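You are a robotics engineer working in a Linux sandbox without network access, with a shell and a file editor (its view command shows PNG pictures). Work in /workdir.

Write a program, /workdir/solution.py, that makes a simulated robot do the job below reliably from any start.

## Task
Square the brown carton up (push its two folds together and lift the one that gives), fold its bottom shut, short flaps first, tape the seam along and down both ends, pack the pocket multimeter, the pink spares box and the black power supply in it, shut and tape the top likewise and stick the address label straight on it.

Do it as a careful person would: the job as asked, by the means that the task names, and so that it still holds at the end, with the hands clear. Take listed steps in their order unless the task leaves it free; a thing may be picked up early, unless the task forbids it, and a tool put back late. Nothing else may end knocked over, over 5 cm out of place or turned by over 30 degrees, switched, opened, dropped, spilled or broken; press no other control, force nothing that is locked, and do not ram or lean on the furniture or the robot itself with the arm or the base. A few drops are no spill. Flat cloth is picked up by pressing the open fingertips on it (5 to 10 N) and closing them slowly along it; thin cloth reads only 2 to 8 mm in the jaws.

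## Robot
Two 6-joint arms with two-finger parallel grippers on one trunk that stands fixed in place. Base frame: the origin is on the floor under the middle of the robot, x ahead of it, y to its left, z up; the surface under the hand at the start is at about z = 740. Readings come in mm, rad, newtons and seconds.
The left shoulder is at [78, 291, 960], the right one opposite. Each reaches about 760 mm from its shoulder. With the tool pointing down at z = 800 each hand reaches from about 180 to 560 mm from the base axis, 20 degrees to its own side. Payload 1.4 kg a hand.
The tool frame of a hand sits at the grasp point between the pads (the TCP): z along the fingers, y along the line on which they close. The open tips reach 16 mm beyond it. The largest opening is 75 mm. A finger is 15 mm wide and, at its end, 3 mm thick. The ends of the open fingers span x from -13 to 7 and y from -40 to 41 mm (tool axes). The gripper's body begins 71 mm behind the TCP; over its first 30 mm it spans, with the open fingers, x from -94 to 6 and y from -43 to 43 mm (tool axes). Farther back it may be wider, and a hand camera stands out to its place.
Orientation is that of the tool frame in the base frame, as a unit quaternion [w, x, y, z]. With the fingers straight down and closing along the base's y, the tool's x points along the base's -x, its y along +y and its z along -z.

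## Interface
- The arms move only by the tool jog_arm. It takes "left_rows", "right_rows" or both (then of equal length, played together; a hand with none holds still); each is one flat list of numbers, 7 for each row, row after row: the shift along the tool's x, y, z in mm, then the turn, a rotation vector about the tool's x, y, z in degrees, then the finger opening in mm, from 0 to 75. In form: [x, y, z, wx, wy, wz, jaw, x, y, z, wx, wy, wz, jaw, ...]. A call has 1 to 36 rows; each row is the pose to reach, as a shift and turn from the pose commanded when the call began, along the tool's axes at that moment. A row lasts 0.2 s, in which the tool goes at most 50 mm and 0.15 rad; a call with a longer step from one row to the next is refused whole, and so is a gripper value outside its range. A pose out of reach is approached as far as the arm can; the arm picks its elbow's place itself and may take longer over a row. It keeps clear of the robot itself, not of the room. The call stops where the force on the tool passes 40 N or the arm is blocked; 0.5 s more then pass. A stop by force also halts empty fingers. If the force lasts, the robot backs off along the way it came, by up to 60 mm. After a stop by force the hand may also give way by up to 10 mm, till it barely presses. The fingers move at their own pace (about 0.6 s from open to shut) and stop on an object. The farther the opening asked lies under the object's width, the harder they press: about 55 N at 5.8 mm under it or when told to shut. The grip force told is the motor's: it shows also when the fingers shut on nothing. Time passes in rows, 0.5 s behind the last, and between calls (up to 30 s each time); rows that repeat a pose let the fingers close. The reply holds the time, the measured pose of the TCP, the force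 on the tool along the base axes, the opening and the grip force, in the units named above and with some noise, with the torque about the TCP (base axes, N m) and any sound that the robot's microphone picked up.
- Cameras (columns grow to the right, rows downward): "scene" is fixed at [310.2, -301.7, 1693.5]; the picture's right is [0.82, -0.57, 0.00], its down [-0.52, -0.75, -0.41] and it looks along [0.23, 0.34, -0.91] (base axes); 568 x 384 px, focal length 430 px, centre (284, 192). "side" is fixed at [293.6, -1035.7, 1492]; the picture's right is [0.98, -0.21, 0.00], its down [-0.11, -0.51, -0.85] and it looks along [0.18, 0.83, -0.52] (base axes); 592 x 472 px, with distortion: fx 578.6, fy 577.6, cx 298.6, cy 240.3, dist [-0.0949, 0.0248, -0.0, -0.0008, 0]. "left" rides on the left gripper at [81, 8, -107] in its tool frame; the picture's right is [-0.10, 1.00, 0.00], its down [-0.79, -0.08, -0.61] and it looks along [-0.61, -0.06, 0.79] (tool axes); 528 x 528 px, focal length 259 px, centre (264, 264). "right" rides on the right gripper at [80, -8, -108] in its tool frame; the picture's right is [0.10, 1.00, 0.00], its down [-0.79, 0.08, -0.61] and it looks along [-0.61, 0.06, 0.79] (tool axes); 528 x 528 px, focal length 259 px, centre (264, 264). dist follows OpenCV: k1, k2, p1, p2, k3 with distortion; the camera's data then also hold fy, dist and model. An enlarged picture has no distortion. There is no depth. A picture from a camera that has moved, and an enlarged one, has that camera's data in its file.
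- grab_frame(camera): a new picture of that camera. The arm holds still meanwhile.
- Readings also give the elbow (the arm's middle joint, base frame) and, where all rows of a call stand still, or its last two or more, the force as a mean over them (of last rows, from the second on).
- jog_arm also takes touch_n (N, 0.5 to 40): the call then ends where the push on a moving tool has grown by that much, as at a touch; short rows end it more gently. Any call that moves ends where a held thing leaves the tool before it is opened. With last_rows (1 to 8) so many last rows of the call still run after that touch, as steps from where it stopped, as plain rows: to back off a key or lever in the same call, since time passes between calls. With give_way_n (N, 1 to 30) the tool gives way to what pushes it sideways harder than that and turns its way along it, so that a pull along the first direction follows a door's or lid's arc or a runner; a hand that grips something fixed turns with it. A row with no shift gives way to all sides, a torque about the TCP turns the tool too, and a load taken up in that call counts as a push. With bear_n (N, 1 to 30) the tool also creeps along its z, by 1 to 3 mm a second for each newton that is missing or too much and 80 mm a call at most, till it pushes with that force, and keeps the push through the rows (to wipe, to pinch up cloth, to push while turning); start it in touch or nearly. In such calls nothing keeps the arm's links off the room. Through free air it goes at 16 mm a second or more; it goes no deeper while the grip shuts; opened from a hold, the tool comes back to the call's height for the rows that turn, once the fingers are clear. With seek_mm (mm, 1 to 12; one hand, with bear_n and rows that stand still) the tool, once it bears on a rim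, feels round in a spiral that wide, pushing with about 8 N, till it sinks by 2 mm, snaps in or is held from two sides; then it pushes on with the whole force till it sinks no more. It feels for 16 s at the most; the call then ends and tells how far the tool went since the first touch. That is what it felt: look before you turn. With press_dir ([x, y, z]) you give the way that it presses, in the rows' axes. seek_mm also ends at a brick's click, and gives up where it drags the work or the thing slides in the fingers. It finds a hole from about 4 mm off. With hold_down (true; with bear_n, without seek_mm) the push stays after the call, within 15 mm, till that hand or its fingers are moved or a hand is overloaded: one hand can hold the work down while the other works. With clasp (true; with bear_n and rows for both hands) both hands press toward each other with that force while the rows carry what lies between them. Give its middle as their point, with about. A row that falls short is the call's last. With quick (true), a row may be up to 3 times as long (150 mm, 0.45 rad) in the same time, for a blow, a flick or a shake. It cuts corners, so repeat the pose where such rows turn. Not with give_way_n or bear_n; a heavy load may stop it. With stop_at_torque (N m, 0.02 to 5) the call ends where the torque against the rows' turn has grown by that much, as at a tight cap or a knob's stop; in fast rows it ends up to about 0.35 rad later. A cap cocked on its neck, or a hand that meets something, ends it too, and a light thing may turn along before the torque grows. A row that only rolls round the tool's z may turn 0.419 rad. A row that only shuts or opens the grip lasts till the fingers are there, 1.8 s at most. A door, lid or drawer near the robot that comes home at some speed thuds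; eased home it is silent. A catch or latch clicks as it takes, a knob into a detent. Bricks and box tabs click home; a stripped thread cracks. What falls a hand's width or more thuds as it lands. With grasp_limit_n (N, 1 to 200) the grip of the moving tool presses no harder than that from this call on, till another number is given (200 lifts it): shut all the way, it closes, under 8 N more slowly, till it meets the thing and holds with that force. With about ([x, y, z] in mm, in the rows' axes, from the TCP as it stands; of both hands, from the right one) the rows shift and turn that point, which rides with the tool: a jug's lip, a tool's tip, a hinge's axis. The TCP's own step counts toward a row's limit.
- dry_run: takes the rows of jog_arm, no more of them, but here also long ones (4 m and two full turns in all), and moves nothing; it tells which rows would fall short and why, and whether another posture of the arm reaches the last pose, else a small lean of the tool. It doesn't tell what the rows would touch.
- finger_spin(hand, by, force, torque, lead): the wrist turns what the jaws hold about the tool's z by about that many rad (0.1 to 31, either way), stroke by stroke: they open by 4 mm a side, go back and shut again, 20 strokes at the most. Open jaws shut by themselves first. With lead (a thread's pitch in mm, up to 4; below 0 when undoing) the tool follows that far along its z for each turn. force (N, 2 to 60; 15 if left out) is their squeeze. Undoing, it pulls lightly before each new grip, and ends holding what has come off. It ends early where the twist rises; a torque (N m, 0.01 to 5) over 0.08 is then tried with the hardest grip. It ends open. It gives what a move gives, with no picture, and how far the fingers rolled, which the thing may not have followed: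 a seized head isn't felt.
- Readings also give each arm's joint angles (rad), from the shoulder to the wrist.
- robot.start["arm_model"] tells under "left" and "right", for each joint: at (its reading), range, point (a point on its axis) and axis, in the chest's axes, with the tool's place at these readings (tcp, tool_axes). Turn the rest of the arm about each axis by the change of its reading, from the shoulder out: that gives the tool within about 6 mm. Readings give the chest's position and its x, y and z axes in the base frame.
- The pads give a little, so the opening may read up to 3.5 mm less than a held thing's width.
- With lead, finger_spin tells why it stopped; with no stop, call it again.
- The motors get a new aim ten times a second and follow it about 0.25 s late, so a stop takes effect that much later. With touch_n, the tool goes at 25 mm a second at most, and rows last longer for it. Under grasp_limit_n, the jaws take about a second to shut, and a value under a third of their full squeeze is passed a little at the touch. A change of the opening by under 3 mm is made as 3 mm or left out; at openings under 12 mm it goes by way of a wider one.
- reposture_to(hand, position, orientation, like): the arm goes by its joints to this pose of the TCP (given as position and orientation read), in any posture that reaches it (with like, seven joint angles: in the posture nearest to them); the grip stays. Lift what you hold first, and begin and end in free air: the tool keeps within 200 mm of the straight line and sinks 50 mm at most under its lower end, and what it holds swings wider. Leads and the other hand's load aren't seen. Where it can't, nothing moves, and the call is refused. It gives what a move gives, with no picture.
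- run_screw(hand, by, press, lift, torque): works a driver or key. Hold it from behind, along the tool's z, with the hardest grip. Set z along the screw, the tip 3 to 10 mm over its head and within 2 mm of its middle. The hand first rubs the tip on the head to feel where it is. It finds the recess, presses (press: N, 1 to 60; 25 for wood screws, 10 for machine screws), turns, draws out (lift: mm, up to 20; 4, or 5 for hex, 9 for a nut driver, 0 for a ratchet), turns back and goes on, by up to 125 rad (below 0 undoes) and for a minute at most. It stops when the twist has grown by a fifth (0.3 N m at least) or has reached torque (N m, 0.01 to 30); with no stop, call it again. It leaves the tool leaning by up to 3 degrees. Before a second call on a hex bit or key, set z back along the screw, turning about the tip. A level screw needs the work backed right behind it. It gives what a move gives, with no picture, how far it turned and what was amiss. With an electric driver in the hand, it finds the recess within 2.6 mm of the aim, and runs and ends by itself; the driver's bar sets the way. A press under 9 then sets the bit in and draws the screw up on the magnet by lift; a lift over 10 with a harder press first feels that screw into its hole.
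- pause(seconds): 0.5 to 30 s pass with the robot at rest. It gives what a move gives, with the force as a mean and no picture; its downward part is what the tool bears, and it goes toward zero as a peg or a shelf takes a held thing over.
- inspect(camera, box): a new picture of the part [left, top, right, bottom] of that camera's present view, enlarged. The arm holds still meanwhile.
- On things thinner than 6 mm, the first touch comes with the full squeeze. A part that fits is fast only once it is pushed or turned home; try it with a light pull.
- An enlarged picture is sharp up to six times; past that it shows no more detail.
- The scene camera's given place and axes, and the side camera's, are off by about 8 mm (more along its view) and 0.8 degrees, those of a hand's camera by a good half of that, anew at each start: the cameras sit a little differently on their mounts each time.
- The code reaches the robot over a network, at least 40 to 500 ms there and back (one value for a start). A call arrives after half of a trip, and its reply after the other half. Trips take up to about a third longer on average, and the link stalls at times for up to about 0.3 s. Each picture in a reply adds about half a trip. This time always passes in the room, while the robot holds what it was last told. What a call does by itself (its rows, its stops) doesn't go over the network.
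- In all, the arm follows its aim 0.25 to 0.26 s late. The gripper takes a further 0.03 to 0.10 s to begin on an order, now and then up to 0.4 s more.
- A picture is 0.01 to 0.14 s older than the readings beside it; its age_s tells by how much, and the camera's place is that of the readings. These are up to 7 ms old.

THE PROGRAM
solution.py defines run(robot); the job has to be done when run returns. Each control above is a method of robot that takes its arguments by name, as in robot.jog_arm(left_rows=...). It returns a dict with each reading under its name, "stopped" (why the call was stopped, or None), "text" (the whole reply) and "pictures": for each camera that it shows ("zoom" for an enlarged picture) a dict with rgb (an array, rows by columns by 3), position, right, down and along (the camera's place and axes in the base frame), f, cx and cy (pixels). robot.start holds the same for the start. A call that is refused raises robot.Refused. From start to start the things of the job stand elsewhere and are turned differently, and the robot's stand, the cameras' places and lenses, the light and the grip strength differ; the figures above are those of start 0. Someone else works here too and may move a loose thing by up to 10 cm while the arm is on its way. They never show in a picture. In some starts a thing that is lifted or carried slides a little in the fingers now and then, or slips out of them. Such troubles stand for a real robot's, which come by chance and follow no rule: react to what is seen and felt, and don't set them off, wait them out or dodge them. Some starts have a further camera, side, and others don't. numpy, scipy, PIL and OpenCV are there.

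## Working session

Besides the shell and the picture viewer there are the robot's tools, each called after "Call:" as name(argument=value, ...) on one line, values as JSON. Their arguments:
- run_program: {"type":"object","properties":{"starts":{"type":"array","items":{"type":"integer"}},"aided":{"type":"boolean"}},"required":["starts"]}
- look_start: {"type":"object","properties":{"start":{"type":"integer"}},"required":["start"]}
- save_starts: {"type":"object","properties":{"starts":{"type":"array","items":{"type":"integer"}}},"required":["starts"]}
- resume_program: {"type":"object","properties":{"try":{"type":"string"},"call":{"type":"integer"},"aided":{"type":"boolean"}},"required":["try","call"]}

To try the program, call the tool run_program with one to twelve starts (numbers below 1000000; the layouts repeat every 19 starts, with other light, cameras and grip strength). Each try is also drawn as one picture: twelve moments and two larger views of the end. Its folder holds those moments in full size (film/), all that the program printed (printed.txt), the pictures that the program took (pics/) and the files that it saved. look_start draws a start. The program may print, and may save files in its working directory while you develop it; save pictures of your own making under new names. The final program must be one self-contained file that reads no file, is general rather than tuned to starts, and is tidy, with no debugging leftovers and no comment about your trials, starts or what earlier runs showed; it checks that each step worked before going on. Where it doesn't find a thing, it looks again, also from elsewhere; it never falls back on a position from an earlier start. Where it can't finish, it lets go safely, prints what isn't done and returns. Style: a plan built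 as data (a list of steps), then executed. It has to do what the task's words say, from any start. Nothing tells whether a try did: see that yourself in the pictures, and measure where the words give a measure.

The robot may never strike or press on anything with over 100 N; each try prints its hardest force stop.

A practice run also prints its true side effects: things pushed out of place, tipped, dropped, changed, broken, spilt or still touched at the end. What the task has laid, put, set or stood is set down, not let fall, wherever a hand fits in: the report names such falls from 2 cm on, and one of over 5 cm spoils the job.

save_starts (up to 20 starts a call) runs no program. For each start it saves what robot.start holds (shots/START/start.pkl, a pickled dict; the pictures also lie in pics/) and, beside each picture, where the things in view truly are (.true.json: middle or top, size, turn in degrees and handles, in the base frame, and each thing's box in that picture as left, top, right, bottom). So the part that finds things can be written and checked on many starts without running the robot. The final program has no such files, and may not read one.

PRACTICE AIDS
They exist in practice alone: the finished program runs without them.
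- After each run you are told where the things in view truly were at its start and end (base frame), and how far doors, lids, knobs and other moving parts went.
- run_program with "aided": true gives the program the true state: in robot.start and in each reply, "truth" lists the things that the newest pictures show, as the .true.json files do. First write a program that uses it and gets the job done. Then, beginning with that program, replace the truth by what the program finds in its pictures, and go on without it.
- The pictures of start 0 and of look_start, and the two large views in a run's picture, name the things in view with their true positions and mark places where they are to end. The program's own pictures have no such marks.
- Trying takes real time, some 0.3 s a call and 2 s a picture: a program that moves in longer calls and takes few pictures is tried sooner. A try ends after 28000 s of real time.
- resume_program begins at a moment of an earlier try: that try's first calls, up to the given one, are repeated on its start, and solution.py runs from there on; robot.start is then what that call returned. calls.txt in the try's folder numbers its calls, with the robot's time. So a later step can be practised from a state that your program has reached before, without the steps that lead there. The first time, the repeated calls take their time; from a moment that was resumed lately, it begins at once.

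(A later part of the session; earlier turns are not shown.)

```bash
cd /workdir; cat src/plan.py; cat src/dev.py
```

```text
def shut(job, rim):
    """How far one end of the carton is shut: 0 open, 1 short flaps in, 2 far flap bent, 3 long flaps in, 4 taped."""
    folded = job.box.folded
    if rim in job.taped:
        return 4
    if folded["far"] > 12:
        return 3 if min(folded["near"], folded["far"]) > 36 else 2
    return int(min(folded["left"], folded["right"]) > 70)


Step = collections.namedtuple("Step", "name action done")


def shutting(end, rim):
    steps = ((f"fold the {end}'s short flaps", fold_short_flaps), (f"bend the {end}'s far flap over them", tuck_far_flap),
             (f"fold the {end}'s long flaps", fold_long_flaps), (f"tape the {end}", tape))
    return [Step(name, action, lambda job, k=k: shut(job, rim) > k) for k, (name, action) in enumerate(steps)]


def packing(name):
    return Step(f"pack the {name}", lambda job: pack(job, name), lambda job: name in job.packed)


PLAN = [Step("look the table over", survey, lambda job: job.edge is not None),
        Step("share the table out", share_out_table, lambda job: job.work),
        Step("make room", make_room, lambda job: job.tidy),
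        Step("square the carton up", square_up, lambda job: job.box),
        Step("stand the carton up", stand_up, lambda job: job.box.stands),
        Step("slide the carton to the work place", slide_carton, lambda job: job.in_place() or job.labelled or job.left.held == LABEL),
        *shutting("bottom", ON_FLAPS),
        Step("lay the carton on its side", lay_down, lambda job: job.box.rim == ON_BOTTOM),
        packing(METER),
        Step("push the multimeter aside", push_meter_aside, meter_is_aside),
        packing(SPARES),
        packing(SUPPLY),
        *shutting("top", ON_BOTTOM),
        Step("put the tape gun back", return_gun, gun_is_back),
        Step("take the label", take_label, lambda job: job.labelled or job.left.held == LABEL),
        Step("lay the label on", lay_label, lambda job: job.labelled),
        Step("press the label down", press_label, lambda job: job.labelled > 1)]


def free_hands(job):
    """Stop pushing, set down what is still in the fingers, and park the hands."""
    rig = job.rig
    rig.let_go(*SIDES)
    for side, hand in rig.hands.items():
        if hand.held and not job.still_holds(hand):
            name, place = hand.held, release(job, hand, 0)
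            job.know(name, level((*place.p[:2], TABLE), bearing(job.places[name].R[:, 0])))
            job.doubted.add(name)
        if not hand.held:
            hand.use(TIP)
            rig.go({side + "_jaw": min(hand.width + 14, 75) if hand.width > hand.jaw + 1.5 else hand.jaw, "rows": 3}, rest=0)
        if job.box and job.box.rim == ON_BOTTOM and not shut(job, ON_BOTTOM) and job.box.holds(hand.goal.p):
            rig.go({side: hand.goal + UP * (TABLE + 205 - hand.goal.p[2])}, speed=70)
        elif not hand.held:
            rig.go({side: hand.goal @ Pose((0, 0, -25))}, speed=60)
    for side in sorted(SIDES, key=lambda side: -rig.hands[side].goal.p[2]):
        if not rig.hands[side].held:
            park(job, side)
    for side, hand in rig.hands.items():
        if hand.held and hand.held != LABEL:
            put_down(job, hand, job.places[hand.held])
            park(job, side)


def take_stock(job):
    """Look afresh at all that may have changed."""
    if job.box:
        box, rim = job.box, ON_BOTTOM if job.taped else ON_FLAPS
        ways = [box.bent(near=angle, far=angle) for angle in (52, 90) if shut(job, box.rim) == 3]
        if not job.packed:
            ways += [Carton(box.place, rim), lying(box.place, rim)]
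            ways += [Carton(box.place, ON_FLAPS, **dict.fromkeys(box.folded, 90))] if job.taped else []
        job.see_carton(*SIDES, afresh=True, or_else=ways, trust=0.3)
    for name in sorted(job.doubted):
        if not (name in ITEMS and job.box and job.box.rim == ON_BOTTOM and job.box.stands and look_inside(job, name)):
            job.see(name, *SIDES, afresh=True)


def carry_out(job, steps):
    """Always do the first step that is not done; after trouble, clear up and take stock first. Returns the steps left."""
    tries, upset = collections.Counter(), False
    while step := next((step for step in steps if not step.done(job)), None):
        tries[step] += 1
        if tries[step] > 6:
            return steps[steps.index(step):]
        job.attempt = tries[step] - 1
        try:
            if upset:
                free_hands(job)
                take_stock(job)
                tries[step], upset = tries[step] - 1, False
            else:
                step.action(job)
                done(job, step)
        except (Trouble, job.rig.robot.Refused) as trouble:
            print(f"{step.name}: {trouble}")
            failed(job, step, trouble)
            upset = True
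    return []


def run(robot):
    job = Job(Rig(robot))
    left = carry_out(job, PLAN)
    with contextlib.suppress(Trouble, robot.Refused):
        free_hands(job)
    print("Not done: " + "; ".join(step.name for step in left) if left else "The job is done.")
# development helpers (never part of the final program)
import json, pickle, os, time, sys
from PIL import Image
np.set_printoptions(precision=1, suppress=True, linewidth=200)
_log = open('log.txt', 'a')
def L(*a):
    print(*a, file=_log); _log.flush()
_n = [0]
def savepic(pic, name, rig=None, truth=None):
    Image.fromarray(pic['rgb']).save(name + '.png')
    d = {k: v for k, v in pic.items() if k != 'rgb'}
    if rig is not None:
        d['now'] = {k: v for k, v in rig.now.items() if k not in ('pictures', 'truth', 'text')}
    d['truth'] = truth
    pickle.dump(d, open(name + '.pkl', 'wb'))
def proj(pic, P):
    d = np.asarray(P, float) - pic['position']
    z = d @ np.asarray(pic['along'])
    return np.stack([pic['cx'] + pic['f'] * (d @ np.asarray(pic['right'])) / z, pic['cy'] + pic['f'] * (d @ np.asarray(pic['down'])) / z], -1)
FIX = {}; TR = {}
def fixed_cam(rig, cam):
    if cam not in FIX:
        FIX[cam] = rig.robot.start.get('pictures', {}).get(cam) or rig.robot.grab_frame(camera=cam)['pictures'][cam]
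    return FIX[cam]
def snap(rig, name, cam='side', at=None, size=250):
    if at is None:
        r = rig.robot.grab_frame(camera=cam); pic = r['pictures'][cam]
    else:
        base = fixed_cam(rig, cam) if cam in ('side', 'scene') else rig.robot.grab_frame(camera=cam)['pictures'][cam]
        u = proj(base, at); H, W = base['rgb'].shape[:2]
        s = base['f'] * size / np.linalg.norm(np.asarray(at) - base['position'])
        sy = s * H / W
        u = [min(max(u[0], s), W - s), min(max(u[1], sy), H - sy)]
        box = [max(0, u[0] - s), max(0, u[1] - sy), min(W, u[0] + s), min(H, u[1] + sy)]
        r = rig.robot.inspect(camera=cam, box=[int(round(b)) for b in box]); pic = r['pictures']['zoom']
    _n[0] += 1
    savepic(pic, f's{_n[0]:03d}_{name}_{cam}', rig, list(TR.values()))
    return pic
CALLS = []
class Counted:
    def __init__(self, robot, n=0):
        self._r, self.n = robot, n
        self.start, self.Refused = robot.start, robot.Refused
    def __getattr__(self, name):
        f = getattr(self._r, name)
        def call(**k):
            self.n += 1
            r = f(**k)
            for x in (r.get('truth') or []): TR[x['name']] = x
            if r.get('stopped') or 'out of reach' in r.get('text', ''): L('   !! call', self.n, r.get('stopped'), [l for l in r['text'].splitlines() if 'reach' in l][:1])
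            if r.get('sound'): L('   sound', self.n, r['sound'])
            return r
        return call
def pk(o):
    return ('P', o.p, o.R) if isinstance(o, Pose) else {k: pk(v) for k, v in o.items()} if isinstance(o, dict) else [pk(v) for v in o] if isinstance(o, list) else ('O', type(o).__name__, pk({k: v for k, v in o.__dict__.items() if k not in ('rig', 'robot')})) if type(o).__name__ in globals() and hasattr(o, '__dict__') and not isinstance(o, np.ndarray) else o
def unpk(o):
    if isinstance(o, tuple) and len(o) == 3 and isinstance(o[0], str) and o[0] == 'P': return Pose(o[1], o[2])
    if isinstance(o, tuple) and len(o) == 3 and isinstance(o[0], str) and o[0] == 'O':
        x = globals()[o[1]].__new__(globals()[o[1]]); x.__dict__.update(unpk(o[2])); return x
    return {k: unpk(v) for k, v in o.items()} if isinstance(o, dict) else [unpk(v) for v in o] if isinstance(o, list) else o
JOB=[None]; FAKE=os.getcwd().startswith('/tmp/fake')
def mark(job, name):
    rig=job.rig; state={k:v for k,v in job.__dict__.items() if k not in('rig','left','right')}
    pickle.dump(dict(n=rig.robot.n, hands=pk(rig.hands), world=pk(rig.world), now={k: v for k, v in rig.now.items() if k != 'pictures'}, tr=TR, fix=FIX, frame=pk(FRAME), state=pk(state)), open(f'mark_{name}.pkl', 'wb'))
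    L(f'MARK {name} call {rig.robot.n} t={rig.now["clock"]:.0f}')
def begin(robot, run=None, name=None):
    if run is None:
        rig = Rig(Counted(robot)); TR.update({x['name']: x for x in robot.start.get('truth') or []})
        for c in ('side', 'scene'):
            if c in robot.start['pictures']: FIX[c] = robot.start['pictures'][c]
        JOB[0]=Job(rig); return JOB[0]
    import glob
    m = pickle.load(open(glob.glob(f'/workdir/runs/{run}*/mark_{name}.pkl')[0], 'rb'))
    rig = Rig.__new__(Rig); rig.robot = Counted(robot, m['n']); rig.now = m['now']
    rig.hands = unpk(m['hands']); rig.left, rig.right = rig.hands['left'], rig.hands['right']
    for h in rig.hands.values(): h.rig = rig; h.__dict__.setdefault('astray',False)
    rig.world = {**unpk(m['world']),'stand':STAND}; TR.update(m['tr']); FIX.update(m['fix']); FRAME[:]=unpk(m['frame'])
    JOB[0]=job=Job(rig); job.__dict__.update(unpk(m['state'])); job.brink=job.brink or 300; job.packed=job.packed if isinstance(job.packed,dict) else dict.fromkeys(job.packed,ORIGIN); job.labelled=int(job.labelled); return job
FRAME=[]
def note(*a):
    rig=JOB[0].rig
    if os.environ.get("N")==a[0]: print(*a)
    if not FAKE: line(rig,' '.join(str(np.round(x,1)) if not isinstance(x,str) else x for x in a)+' '+' '.join(x[7:] for x in rig.now['text'].splitlines() if x.startswith('heard')))
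def true_place(name):
    key,off,k={FLAT:('brown carton',(0,0,0),0),GUN:('blue tape gun',(35,11,0),0),LEAFLET:('carton leaflet',(0,-93,0),0),LABEL:(LABEL,(0,0,0),0)}.get(name,(name,(0,0,0),90))
    if key in TR: return level((*TR[key]['centre'][:2],TABLE),TR[key]['yaw']+k)@Pose(off)
def off(p,t,period=360):
    if t is None or not FRAME: return ''
    t=FRAME[0]@t; return f'err {(t.inv()@p.p)[:2]} {wrap(bearing(p.R[:,0])-bearing(t.R[:,0]),period):.1f}'
def spy(g):
    snap0,loc0,lc0,survey0=Job.snapshot,locate,locate_carton,survey
    def snapshot(self,side,bare=False):
        v=snap0(self,side,bare); _n[0]+=1; v.n=_n[0]; f=f'p{_n[0]:03d}_{"held_" if bare else ""}{side}'; Image.fromarray(v.rgb).save(f+'.png')
        pickle.dump(dict(view=pk({k:x for k,x in v.__dict__.items() if k not in('rgb','shade','edges','free')}),free=np.packbits(v.free),truth=dict(TR),box=pk(self.box),world=pk(self.rig.world),frame=pk(FRAME),hands=pk(self.rig.hands),now={k:x for k,x in self.rig.now.items() if k!='pictures'},places=pk(self.places)),open(f+'.pkl','wb')); return v
    def loc(views,outline,*a):
        t=time.time(); s=loc0(views,outline,*a); n=next(k for k,o in [*LOOKS.items(),*INSIDE_LOOKS.items()] if o is outline)
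        if len(views)<5 or not s.sure: L(f'   see {n.split()[0 if n==SPARES else -1]} p{views[0].n} e{s.edges:.2f} c{s.colours:.2f} d{s.doubt:.1f} {"" if s.sure else "UNSURE"} moved',vec(*a[0].gap(s.found)),off(s.found,true_place(n),180 if n in ITEMS else 360))
        return s
    def lc(views,box,*a):
        t=time.time(); s=lc0(views,box,*a); b=s.found; w=[TR.get(f'brown carton {k} wall') for k in SIDES]
        tp=level((*(np.add(w[0]['centre'],w[1]['centre'])/2)[:2],TABLE),TR['brown carton']['yaw']) if all(w) else None
        L(f'   see box p{views[0].n} e{s.edges:.2f} d{s.doubt:.1f} {"" if s.sure else "UNSURE"} moved',vec(*box.pose.gap(b.pose)),off(b.place,tp,180),f'skew {b.skew:.0f}/{90-w[0]["now"] if w[0] else 0:.0f}',np.round(list(b.folded.values())).astype(int),flaps(),f'{time.time()-t:.0f}s')
        return s
    def sv(job):
        survey0(job); N=[n for n in job.places if true_place(n)]
        if N:
            A,B=(np.array([f(n).p[:2] for n in N]) for f in(true_place,job.places.get)); a,b=A-A.mean(0),B-B.mean(0); R=rot(UP,math.degrees(math.atan2(np.sum(a[:,0]*b[:,1]-a[:,1]*b[:,0]),np.sum(a*b))))
            FRAME[:]=[Pose(vec(*B.mean(0),0)-R@vec(*A.mean(0),0),R)]; L('survey edge',job.edge,job.brink,'worst',round(max(norm((FRAME[0]@true_place(n)).p-job.places[n].p) for n in N),1))
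    if not FAKE: Job.snapshot=snapshot; g['locate']=loc; g['locate_carton']=lc; PLAN[0]=PLAN[0]._replace(action=sv)
MARKS=dict(zip([x.name for x in PLAN],'survey share room square stood slid short tuck long tape up pm aside pp ps short2 tuck2 long2 tape2 back got laid label'.split()))
class Stop(BaseException): pass
LAST=[None]; NT=[0,99]
def done(job,step):
    n=MARKS[step.name]
    if FAKE: L(n)
    else: mark(job,n)
    if n==LAST[0]: raise Stop
def failed(job,step,e):
    import traceback; NT[0]+=1; L('TROUBLE',MARKS[step.name],e,'@'+'>'.join(f'{f.name}:{f.lineno}' for f in traceback.extract_tb(e.__traceback__) if f.filename.endswith('steps.py')))
    if not FAKE: line(job.rig,'   at'); snap(job.rig,'trouble','scene'); mark(job,f'trouble{NT[0]}')
    if NT[0]>=NT[1] or FAKE: raise Stop
def play(job,last=None,troubles=99,upset=False):
    LAST[0]=last; NT[:]=0,troubles
    try:
        if upset: free_hands(job); take_stock(job)
        left=carry_out(job,PLAN); L('LEFT',[MARKS[x.name] for x in left]); free_hands(job)
    except Stop: pass
    except Exception:
        import traceback
        if FAKE: raise
        L(traceback.format_exc(limit=-4))
def flaps():
    return ' '.join(f"{''.join(w[0] if w not in ('bottom','back') else ('B' if w=='bottom' else 'k') for w in n.split()[2:4])}={x['now']:.0f}" for n,x in sorted(TR.items()) if 'now' in x and abs(x['now'])>0.6 and 'back wall' not in n and 'right wall' not in n)
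def line(rig, tag, sides=SIDES):
    c = TR.get('brown carton', {})
    L(tag, *(s[0]+'m%d,%d,%d F%d,%d,%d'%(*np.round(rig.hands[s].miss),*np.round(rig.now.get(s+"_mean force",rig.now[s+"_force"]))) for s in sides), flaps(), 'C', *(int(v) for v in [*c.get('centre',()),c.get('yaw',0),c.get('tilt',0)]))
def dsnap(name,size=110):
    if FAKE: return
    job=JOB[0]; snap(job.rig,name,'side' if 'side' in FIX else 'scene',label_place(job.box)@vec(0,20,10),size)
def snap_on(tag,size=120,at=None):
    """take zoomed pictures whenever note(tag) is called"""
    g=globals(); old=g['note']
    def n2(*a):
        old(*a); rig=JOB[0].rig
        if a[0]==tag:
            for c in FIX: snap(rig,tag,c,at() if at else (rig.left.pose.p+rig.right.pose.p)/2,size)
    g['note']=n2
```

```bash
cd /workdir; sed -n 1,470p src/steps.py
```

```text
def pointing(p, toward, lean):
    """Fingers that lean from straight down toward a level direction, with the camera behind them."""
    return Pose(p, frame(toward * sin(lean) - UP * cos(lean), x=-toward * cos(lean) - UP * sin(lean)))


def outward(side, p):
    return unit((p - shoulder(side)) * vec(1, 1, 0))


def upright_as_can_be(hand, p, rise=100):
    poses = [pointing(p, outward(hand.side, p), lean) for lean in range(0, 70, 5)]
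    return next((g for g in poses if min(hand.reach(g), hand.reach(g + UP * rise)) > 0.35), poses[-1])


def slack(key):
    """The same key without any push."""
    return {k: v * 0 if k.endswith("_push") else v for k, v in key.items()}


def park(job, *sides):
    for side in sides:
        hand, place = job.rig.hands[side], vec(300, 380 if side == "left" else -480, 1010)
        if norm(hand.goal.p - place) > 5:
            job.rig.travel(side, upright_as_can_be(hand, place, 0))


def raised(key, height):
    return {side: key[side] + UP * height for side in SIDES if side in key}


def fence(x, y, z, radius):
    return np.vstack([string_of_balls(a, b, radius, 22) for a, b in loop(rectangle(x, y, z))])


def fold_tips(place):
    """The closed fingertips of both hands, on the table beside the two folds of the flat carton."""
    return {"left": place @ Pose((-123, 0, 0), frame((sin(35), 0, -cos(35)), x=(0, -1, 0)) @ rot((0, 1, 0), -20)),
            "right": place @ Pose((274, -5, 0), frame((-sin(20), 0, -cos(20)), x=(0, -1, 0)) @ rot((0, 1, 0), -12))}


FLAT_RIM = fence(370, 248, 8, 2) + (75, 0, 0, 0)
FLAT_ROOM = np.vstack([FLAT_RIM] + [carried_along(tip @ TIP.inv(), hand_balls(side, 0)) for side, tip in fold_tips(ORIGIN).items()])
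WORK_ROOM = np.vstack([fence(LONG, WIDE + 25, 20, 35), string_of_balls((-250, -10, 75), (220, -10, 75), 60)])


def flat_place(job, *but):
    """Where the flat carton is handy to both arms, with room for the hands at its folds and a free way there."""
    now, others = job.places[FLAT], job.rig.things(FLAT, "table", *but)
    spots = [level((x, y, TABLE), yaw) for x in range(int(max(375, job.edge + 75)), 500, 15)
             for y in range(-260, -60, 12) for yaw in range(-110, -60, 10)]

    def merit(spot):
        tips = fold_tips(spot)
        reach = min(job.left.reach(tips["left"] + spot.R @ vec(85, 0, 173)), *(job.right.reach(tips["right"] + UP * h) for h in (0, 90)))
        handy = min(spot.p[0] - 370, 0) - abs(spot.p[0] - 400) / 12 - abs(spot.p[1] + 140) / 20 - abs(bearing(spot.R[:, 0]) + 85) / 6
        return min(clearance(carried_along(spot, FLAT_ROOM), others), 20) + 100 * min(reach, 0.3) + handy + 4 * (spot is now)

    at_first = min(clearance(carried_along(now, FLAT_RIM), others), 8)
    free = lambda spot: all(clearance(carried_along(now.toward(spot, k / 5), FLAT_RIM), others) > at_first - 6 for k in range(1, 5))
    return next(filter(free, sorted(spots + [now], key=merit, reverse=True)))


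def work_room(job):
    return np.vstack([*(carried_along(place, WORK_ROOM) for place in job.work.values()),
                      carried_along(job.work[ON_FLAPS], fence(LONG, 2 * FLAP + HIGH, 20, 20))])


def share_out_table(job):
    """Choose where the carton is to be worked on, askew, so that both hands get at its ends, and what has to stay free for that.
    On its bottom it is lower, and has to be turned farther for the hand with the gun to keep clear of the robot's stand."""
    fixed = job.rig.things(*ITEMS, FLAT, GUN, "table")
    spots = [level((x, y, TABLE), -55) for x in range(int(max(405, job.edge + 110)), 520, 10) for y in range(-190, -100, 10)]
    first = max(spots, key=lambda s: min(clearance(carried_along(s, WORK_ROOM), fixed), 10) - norm(s.p[:2] - (415, -165)) / 6)
    x = max(first.p[0], 425)
    job.work = {ON_FLAPS: first, ON_BOTTOM: level((x, first.p[1], TABLE), min(-55, (x - 465) / 4 - 50))}
    now, flat = job.places[FLAT], flat_place(job, *ITEMS)
    job.kept_free = np.vstack([work_room(job), carried_along(flat, FLAT_ROOM + (0, 0, 0, 15)), carried_along(now.toward(flat, 0.5), FLAT_RIM)])


def grip_room(hand, name, tcp):
    """How comfortably (1: just enough) the hand gets to this grip on a thing and up from it."""
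    poses = [p @ hand.tool for p in (tcp, tcp + UP * 80)]
    room = min(hand.reach(p) for p in poses) / 0.15
    return room if room < 0.5 else min([room] + [hand.room(p, HOLDS[name].opening, but=(name, "table"), alone=True) / 8 for p in poses])


def pick_up(job, hand, name, grip):
    rig, side, hold = job.rig, hand.side, HOLDS[name]

    def keys():
        tcp = job.places[name] @ grip
        if grip_room(hand, name, tcp) < 0.5:
            raise Trouble(f"the {name} has been moved")
        return [{side: tcp + UP * h, side + "_jaw": hold.opening, "speed": v} for h, v in ((80, 100), (40, 100), (0, 25))]

    park(job, hand.other.side)
    hand.use(ORIGIN)
    _, above, down = job.approach(keys, functools.partial(job.see, name))
    job.doubted.add(name)
    rig.move(above, rest=0)
    rig.move(down, touch_n=15)
    rig.grip(side, 0, grasp_limit_n=hold.force)
    note("took", name, hand.width)
    if abs(hand.width - hold.width) > 8:
        raise Trouble(f"the {name} is not in the fingers")
    job.hold(hand, name, grip)
    rig.move({side: lifted(hand)}, speed=90)
    job.see_held(hand)


def lifted(hand):
    """The hand's pose with its load lifted, and drawn aside as far as it takes to pass what overhangs it."""
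    def room(shift):
        poses = [hand.goal + shift * part for part in (0.5, 0.75, 1)]
        return min(10, *(min(hand.room(pose, but=("table",), alone=True), hand.reach(pose) * 100) for pose in poses))

    return hand.goal + max([UP * 70] + [UP * 70 + heading(a) * r for r in (20, 45) for a in range(0, 360, 45)], key=room)


def release(job, hand, opening):
    """Open the fingers where they are; the thing stays behind."""
    place = hand.pose @ HOLDS[hand.held].point.inv()
    hand.held = hand.carried = None
    hand.use(ORIGIN)
    job.rig.go({hand.side: hand.goal}, {hand.side + "_jaw": opening, "rows": 4}, rest=0)
    return place


def put_down(job, hand, place):
    rig, name = job.rig, hand.held
    rest = place @ HOLDS[name].point
    park(job, hand.other.side)
    rig.travel(hand.side, rest + UP * 70)
    job.see_held(hand)
    rig.move({hand.side: rest + UP * 50}, {hand.side: rest + UP * 15}, {hand.side: rest, "speed": 35}, speed=100)
    release(job, hand, HOLDS[name].opening)
    rig.move({hand.side: hand.goal + UP * 80}, speed=100)
    hand.use(TIP)
    job.know(name, place)
    job.see(name, hand.side)


def shift(job, name, ways, spots, *tests):
    """Move a thing to the first of some places that passes a test, the first test if can be, by a roomy way (hand, grip) to hold it.
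    Tells whether there was such a place."""
    others, column = job.rig.things(name, "table"), np.vstack([HOLDS[name].balls + (0, 0, z, 0) for z in (0, 55)])
    spots = [(clearance(carried_along(s, column), others), s) for s in spots]
    spots = [s for room, s in sorted(spots, key=lambda spot: spot[0] < 45) if room > 20]
    ways = [(grip_room(hand, name, job.places[name] @ grip), hand, grip) for hand, grip in ways]
    for least, most in ((1.5, math.inf), (1.0, 1.5), (0.6, 1.0)):
        each = [[(hand, grip) for room, hand, grip in ways if least < room <= most and hand.side == side] for side in SIDES]
        fair = [way for some in each for way in some[::1 + len(some) // 14]]
        for good, spot in itertools.product(tests, spots if fair else ()):
            if any(hand.reach(spot @ grip @ hand.tool) > 0.2 for hand, grip in fair) and good(spot):
                for hand, grip in fair:
                    if grip_room(hand, name, spot @ grip) > 1.3:
                        pick_up(job, hand, name, grip)
                        put_down(job, hand, spot)
                        return True
    return False


def spots_near(job, name, ys, yaws):
    """Places on the table, the nearest to where a thing is first."""
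    now = job.places[name]
    spots = [level((x, y, TABLE), yaw) for x in range(int(job.edge) + 60, 660, 25) for y in range(*ys, 25) for yaw in yaws]
    return sorted(spots, key=lambda s: norm(s.p - now.p) + abs(wrap(bearing(s.R[:, 0]) - bearing(now.R[:, 0]))) / 2)


def aside(job, name, place):
    return clearance(job.kept_free, [b.at(place) for b in BODIES[name]])


def item_grip(name, lean, along=0, tilt=0, turn=0):
    """The TCP in an item's axes, with the fingertips just clear of the table."""
    height = 5 + 16 * cos(lean) + 8 * sin(abs(lean)) + (ITEMS[name][1] / 2 + 10) * sin(abs(tilt))
    axes = rot((1, 0, 0), tilt) @ frame((sin(lean), 0, -cos(lean)), x=(-1, 0, 0))
    return level((0, 0, 0), turn) @ Pose((along, -16 * axes[1, 2], height), axes)


def item_ways(job, name, tilts, leans, alongs=(0,)):
    return [(hand, item_grip(name, lean, along, tilt, turn)) for along in alongs for tilt in tilts for lean in leans
            for turn in (0, 180) for hand in (job.left, job.right)]


def drag_keys(job, name, spots, ways, margins):
    """Keys by which closed fingertips on one of some spots of a thing draw it to where it can be gripped in one of some ways,
    with the first of some margins for the hand that can be kept; none if there is no such way."""
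    now, others = job.places[name], job.rig.things(name, "table")
    room = lambda step: clearance(carried_along(now + step, HOLDS[name].balls), others)

    def margin(hand, pose):
        poses = (pose, pose + UP * 70)
        least = min(hand.reach(p) for p in poses) / 0.015
        return least if least < 0 else min(least, *(hand.room(p, 0, (name, "table"), True) for p in poses))

    def gain(step):
        """How well the thing can be gripped after this step."""
        x, y, _ = now.p + step
        if x < job.edge + 55 or y > job.brink - 55 or min(room(step * k / 6) for k in range(1, 7)) < min(room(0) - 2, 8):
            return 0.0
        return min(max(grip_room(hand, name, (now + step) @ grip) for hand, grip in ways), 1.6)

    touches = []
    for spot, tilt, lean, roll, hand in itertools.product(spots, (0, 12, -12, 24, -24), range(0, 61, 15), (0, 45, -45, 90, -90), job.rig.hands.values()):
        out = outward(hand.side, now.p)
        pose = pointing(now @ spot, out, lean).turned(out, tilt) @ level((0, 0, 0), roll)
        touches.append((margin(hand, pose), hand, pose))
    gains, enough = [(gain(vec(x, y, 0)), vec(x, y, 0)) for x, y in itertools.product(range(-144, 145, 18), repeat=2)], gain(np.zeros(3)) + 0.2
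    steps = [step for gained, step in sorted(gains, key=lambda g: norm(g[1]) - 300 * g[0]) if gained > max(enough, 0.9)][:30]
    for least in margins:
        roomy = [(hand, pose) for kept, hand, pose in touches if kept > least]
        for step, (hand, pose) in itertools.product(steps, roomy[::1 + len(roomy) // 40]):
            if margin(hand, pose + step) > least and margin(hand, pose + step / 2) > least:
                return [{hand.side: p} for p in (pose + UP * 70, pose, pose + step)]
    return []


def drag(job, name, spots, ways):
    """Draw a thing out that is too hemmed in or too far off to be gripped; tells whether there was a way."""
    rig = job.rig
    if not drag_keys(job, name, spots, ways, (2,)):
        return False
    _, on, end = job.approach(lambda: drag_keys(job, name, spots, ways, (13, 9, 5, 2, -2)), functools.partial(job.see, name))
    (side, start), = on.items()
    hand = rig.hands[side]
    job.doubted.add(name)
    rig.move(raised(on, 15), {**raised(on, -6), "speed": 30}, speed=90)
    sunk = hand.pose.p[2] - start.p[2]
    rig.move({**raised(on, sunk), side + "_push": -UP * 2 * (1 + HOLDS[name].load[0])}, raised(end, sunk), speed=40)
    for _ in range(3):
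        if norm(hand.miss[:2]) > 4:
            hand.trim(UP)
            rig.move({side: hand.goal}, speed=40)
    note("dragged", sunk)
    rig.let_go(side)
    rig.move({side: hand.goal + UP * 70}, speed=90)
    job.know(name, job.places[name] + (end[side].p - start.p))
    job.see(name, side, afresh=True)
    return True


def drag_item(job, name):
    length, width, height = ITEMS[name]
    spots = [vec(end * (length / 2 - 14), across * (width / 2 - 11), height - 2) for across in (0, 1, -1) for end in (1, -1)]
    return drag(job, name, spots, item_ways(job, name, (0, 12, -12), (0, 15, -15, 30, -30), (0, 22, -22)))


def shift_item(job, name, *tests):
    ways = item_ways(job, name, (0, 6, -6, 12, -12), (0, 15, -15, 30, -30, 45, -45, 58, -58), (0, 22, -22))
    return shift(job, name, ways, spots_near(job, name, (-440, int(job.brink) - 50), range(0, 360, 20)), *tests)


def make_room(job):
    """Move the items aside that lie in the way of the work and, if that can be done, those that the carton would be in the way of."""
    carton = Carton(job.work[ON_BOTTOM], ON_BOTTOM).boxes()

    def fine(name, ways, margin, place):
        return aside(job, name, place) > margin and any(
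            grip_room(hand, name, place @ grip) > 1.4 + margin / 30 and clearance(hand.balls(place @ grip @ hand.tool, 75), carton) > 12
            for hand, grip in ways)

    def move_aside(name):
        upright, packing = item_ways(job, name, (0,), (0, 20, -20, 40, -40)), [(job.right, g) for g in packing_grips(name)]
        return (fine(name, item_ways(job, name, (0, 12, -12), range(-45, 46, 15)), 0, job.places[name]) or
                shift_item(job, name, *(functools.partial(fine, name, *test) for test in ((packing, 15), (upright, 15), (upright, 4)))))

    def clear_away(name, drags=3):
        return move_aside(name) or drags and drag_item(job, name) and clear_away(name, drags - 1)

    if not lay_gun_ready(job) and aside(job, GUN, job.places[GUN]) < -10:
        shift_gun(job, gun_spots(job, range(-60, 100, 20)), lambda spot: aside(job, GUN, spot) > 0)
    order = sorted(ITEMS, key=lambda name: abs(job.places[name].p[0] - 450))
    for name in [name for name in order if not clear_away(name)]:
        if not clear_away(name) and aside(job, name, job.places[name]) < -16:
            raise Trouble(f"there is no other place for the {name}")
    job.tidy = True


def handle_grip(lean=10, camera=1, tilt=0):
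    """The TCP in the gun's axes; for taping, the camera is on the side of its nose."""
    return Pose(HANDLE, rot((1, 0, 0), tilt) @ frame((sin(lean), 0, -cos(lean)), x=(camera, 0, 0)))


def gun_ways(job):
    return [(job.right, handle_grip(lean, camera, tilt)) for tilt in (0, 6, -6, 12, -12)
            for camera, leans in ((-1, (10, 20, 30, 40, 50)), (1, (10, -8, 25, -24))) for lean in leans]


def shift_gun(job, spots, good, drags=2):
    """Move the gun; if it lies too far off for that, draw it nearer by its hub first."""
    return (shift(job, GUN, gun_ways(job), spots, good) or
            drags and drag(job, GUN, circle(UP * 53, 24, 4), gun_ways(job)) and shift_gun(job, spots, good, drags - 1))


def gun_is_ready(job, place, margin=0):
    return grip_room(job.right, GUN, place @ handle_grip()) > 1 + margin / 20 and aside(job, GUN, place) > margin


def gun_spots(job, yaws):
    return spots_near(job, GUN, (-640, -350), yaws)


def lay_gun_ready(job):
    """Turn the gun so that the right hand can take it the way it has to for taping; tells whether there was room for that."""
    return (gun_is_ready(job, job.places[GUN]) or
            shift_gun(job, gun_spots(job, range(0, 100, 10)), lambda spot: gun_is_ready(job, spot, 15)))


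def gun_is_back(job):
    return max(np.divide(job.places[GUN].gap(job.gun_home), (32, 15))) < 1


def return_gun(job):
    """Put the gun back where it was found; if no one grip serves for that, by way of another place."""
    homes = [job.gun_home + vec(x, y, 0) for x, y in ((0, 0), (-15, 0), (0, -15), (0, 15), (-20, 15), (-20, -15))]
    grips = [grip for hand, grip in gun_ways(job) if any(grip_room(hand, GUN, home @ grip) > 1.3 for home in homes)]
    halfway = lambda spot: any(grip_room(job.right, GUN, spot @ grip) > 1.7 for grip in grips)
    if not (shift_gun(job, homes, bool) or shift_gun(job, gun_spots(job, range(0, 100, 10)), halfway)):
        raise Trouble("the tape gun's place is out of reach")


def slide_flat_carton(job):
    rig = job.rig

    def tips(place):
        return {hand.side: upright_as_can_be(hand, place @ vec(x, 0, 10)) for hand, x in ((job.left, -55), (job.right, 190))}

    if flat_place(job) is job.places[FLAT]:
        return
    _, on = job.approach(lambda: [raised(tips(job.places[FLAT]), 110), tips(job.places[FLAT])], functools.partial(job.see, FLAT))
    start, end = job.places[FLAT], flat_place(job)
    job.doubted.add(FLAT)
    rig.move(raised(on, 15), {**raised(on, -5), "speed": 40}, speed=120)
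    for part in (0, 0.5, 1, 1):
        key = tips(start.toward(end, part))
        key = {s: Pose((*key[s].p[:2], rig.hands[s].pose.p[2]), key[s].R) for s in SIDES}
        rig.move({**key, "left_push": -UP * 4, "right_push": -UP * 4}, speed=60, rest=1)
        for hand in rig.hands.values() if part else ():
            hand.trim(UP)
    note("drag")
    rig.let_go(*SIDES)
    rig.move(raised(key, 110), speed=120)
    job.know(FLAT, end)
    job.see(FLAT, *SIDES)


def square_up(job):
    """Push the two folds together, lift the right one as it gives, and bend on so far that the carton springs back square."""
    rig, left, right = job.rig, job.left, job.right
    slide_flat_carton(job)
    _, tips = job.approach(lambda: [raised(fold_tips(job.places[FLAT]), h) for h in (90, 0)], functools.partial(job.see, FLAT))
    job.doubted.add(FLAT)
    place, height = job.places[FLAT], 9.5 + (0, 2, -2)[job.attempt % 3]
    u = place.R[:, 0]
    rig.move(raised(tips, 20), {**raised(tips, -4), "speed": 30}, speed=120)
    note("table", left.pose.p[2], right.pose.p[2])
    tips = {s: Pose((*tips[s].p[:2], rig.hands[s].pose.p[2]), tips[s].R) for s in SIDES}
    rig.move({"left": tips["left"], "left_push": -UP * 3, "right": tips["right"] + UP * (height + 3.5)}, {"right": tips["right"] + UP * height}, speed=30)
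    right.trim()
    rig.move({"right": right.goal - u * 32}, speed=30)
    rig.move({**{h.side: Pose(h.pose.p, h.goal.R) for h in (left, right)}, "right_push": -u * 6, "left_push": u * 5 - UP * 3})
    note("between", norm(right.pose.p - left.pose.p), right.pose.p[2] - left.pose.p[2])
    first = {s: Pose(rig.hands[s].pose.p, tips[s].R) for s in SIDES}

    def key(opened, rocked, force):
        """The carton is opened so far, and rocked up by so much about its lower right corner."""
        a = first["left"] + (u * (1 - cos(rocked)) + UP * sin(rocked)) * LONG
        b = first["right"] + (u * (cos(opened - rocked) - cos(2)) + UP * (sin(opened - rocked) - sin(2))) * WIDE
        push = unit(b.p - a.p) * force
        return {"left": a, "right": b, "left_push": push - UP * 3 * (opened < 40), "right_push": -push}

    rig.move(key(2, 0, 10), speed=70)
    span = norm(right.pose.p - left.pose.p)
    for force in (11, 14, 17, 20):
        rig.move(key(30, 0, force), speed=60, rest=3)
        note("open", force)
        gave = norm(right.pose.p - left.pose.p) < span - 7
        if gave:
            rig.move(key(50, 0, 13), key(65, 0, 10), key(80, 0, 8), key(95, 10, 8), key(110, 25, 8), key(125, 40, 8), key(137, 52, 8), speed=70)
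            rig.pause(25)
            note("far")
            rig.move(key(125, 37, 6), key(110, 20, 3), key(95, 5, 1), key(90, 0, 0), speed=70)
            break
    rig.let_go(*SIDES)
    rig.move({"left": left.goal - u * 8 + UP * 40, "right": right.goal + u * 30 + UP * 15}, speed=80)
    if not gave:
        raise Trouble("the fold did not give")
    job.kept_free = work_room(job)
    job.know_carton(lying(place, ON_FLAPS))
    job.see_carton(*SIDES, afresh=True)
    if abs(job.box.skew) > 15:
        raise Trouble("the carton is not square")


def flap_pinch(along, radius, swing):
    """The TCP in a flap's axes; the fingers come over its free edge, swung toward its left end."""
    return Pose((along, CARD / 2, radius), frame((sin(swing), 0, -cos(swing)), x=(-cos(swing), 0, -sin(swing))))


def carrying(job, pinch):
    """Poses of the far flap by which the carton, however it droops from the pinch, gets to the work place clear of other things."""
    box, hand, others = job.box, job.left, job.rig.things("carton", "table")
    start, end = box.flap("far"), Carton(job.work[box.rim], box.rim).flap("far")
    walls = carried_along(start.inv() @ box.pose, np.vstack([fence(LONG + 8, WIDE + 8, z, 2) for z in (0, 45, 90)]))
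    middle = start + UP * 45 if box.stands else start.toward(end, 0.53)
    middle.p[2] = max(middle.p[2], TABLE + math.hypot(box.rim, WIDE) * (not box.stands) + 14)

    def way(lift, back, tilt):
        above, detour = end.turned(end.R[:, 0], tilt) + UP * 45, UP * lift - end.R[:, 1] * back
        return [middle + detour, above + detour, above, end.turned(end.R[:, 0], min(tilt, 0)) + UP * 15, end]

    def cost(detour):
        flaps = [a.toward(b, k / 3) for a, b in zip([start] + way(*detour), way(*detour)[:-1]) for k in (1, 2, 3)]
        rooms = [clearance(carried_along(f.turned(f.R[:, 0], droop, f @ pinch.p), walls), others) for f in flaps for droop in (-8, 12)]
        rooms += [min(hand.reach(f @ pinch) * 100 - 10, clearance(hand.balls(f @ pinch, 0), others)) for f in flaps]
        return norm(np.minimum(np.subtract(rooms, 12), 0)) + norm(np.subtract(detour, (0, 0, 15))) / 20

    best = min(itertools.product((0, 30, 60), (0, 30, 60), (15, 0, -10)), key=cost)
    note("carry", vec(*best), cost(best), cost((0, 0, 15)))
    return [flap @ pinch for flap in way(*best)]


def stand_up(job):
    """Pinch the far long flap of the empty carton, and swing or carry the carton onto its lower end, at the work place."""
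    rig, hand, back, pinches = job.rig, job.left, Pose((0, 0, -70)), []

    def keys():
        box, tilt = job.box, 0 if job.box.stands else 35
        for swing in (45, 52, 58):
            pinches.append(flap_pinch(-20, 56, swing))
            flat = box.flap("far") @ pinches[-1]
            entry, tipped = flat.turned(-box.u, tilt), flat.turned(-box.u, tilt, box.pose @ vec(0, -WIDE / 2, 0))
            if hand.room(entry @ back, 45, alone=True) > -55:
                break
        return [{"left": entry @ back, "left_jaw": 45}, {"left": entry}, {"left": tipped, "left_jaw": 0}]

    park(job, "right")
    hand.use(ORIGIN)
    _, entry, tipped = job.approach(keys, job.see_carton)
    *way, end = carrying(job, pinches[-1])
    rig.move(entry, speed=80)
    rig.move(tipped, speed=50, rest=5, grasp_limit_n=20)
    note("pinch", hand.width)
    box = job.box
    del rig.world["carton"]
    rig.move(*[{"left": pose} for pose in way], speed=80, turn=25)
    rig.move({"left": end - UP * 2}, speed=30)
    note("down", hand.width)
    rig.move({"left": end}, {"left_jaw": 30, "rows": 3}, {"left": end @ Pose((0, 0, -80))}, speed=80)
    hand.use(TIP)
    job.know_carton(Carton(job.work[box.rim], box.rim, box.skew, **box.folded))
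    job.see_carton(*SIDES, afresh=True)


# How a hand pushes a flap: the place on it (along and off its crease), the force, the hand's lean and tilt, and its opening.
Push = collections.namedtuple("Push", "flap along radius force lean tilt jaw", defaults=(0, 0))


def flap_keys(job, pushes, stages):
    """Keys by which the fingertips of both hands follow their flaps from outside; a stage is the two flaps' angles."""
    keys, box = [], job.box
    for stage, gap in [((0, 0), 45), ((0, 0), 12)] + [(stage, 3) for stage in stages]:
        key, angles = {}, {push.flap: max(angle, box.folded[push.flap]) for push, angle in zip(pushes, stage)}
        for side, s, push in (("right", -1, pushes[1]), ("left", 1, pushes[0])):
            angle, beside = angles[push.flap], job.right.balls(key["right"], 0) if key else None
            face = box.flap(push.flap, angle)
            want = pointing(face @ vec(push.along, CARD + gap, push.radius), box.u * s, min(push.lean, 168 - angle)).turned(box.u, push.tilt)
            key[side] = job.rig.hands[side].ease(want, push.jaw, keys[-1][side] if keys else None, box.bent(**angles).boxes(), beside)
            key[side + "_push"] = -face.R[:, 1] * push.force * min(1, (angle - box.folded[push.flap]) / 28)
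```

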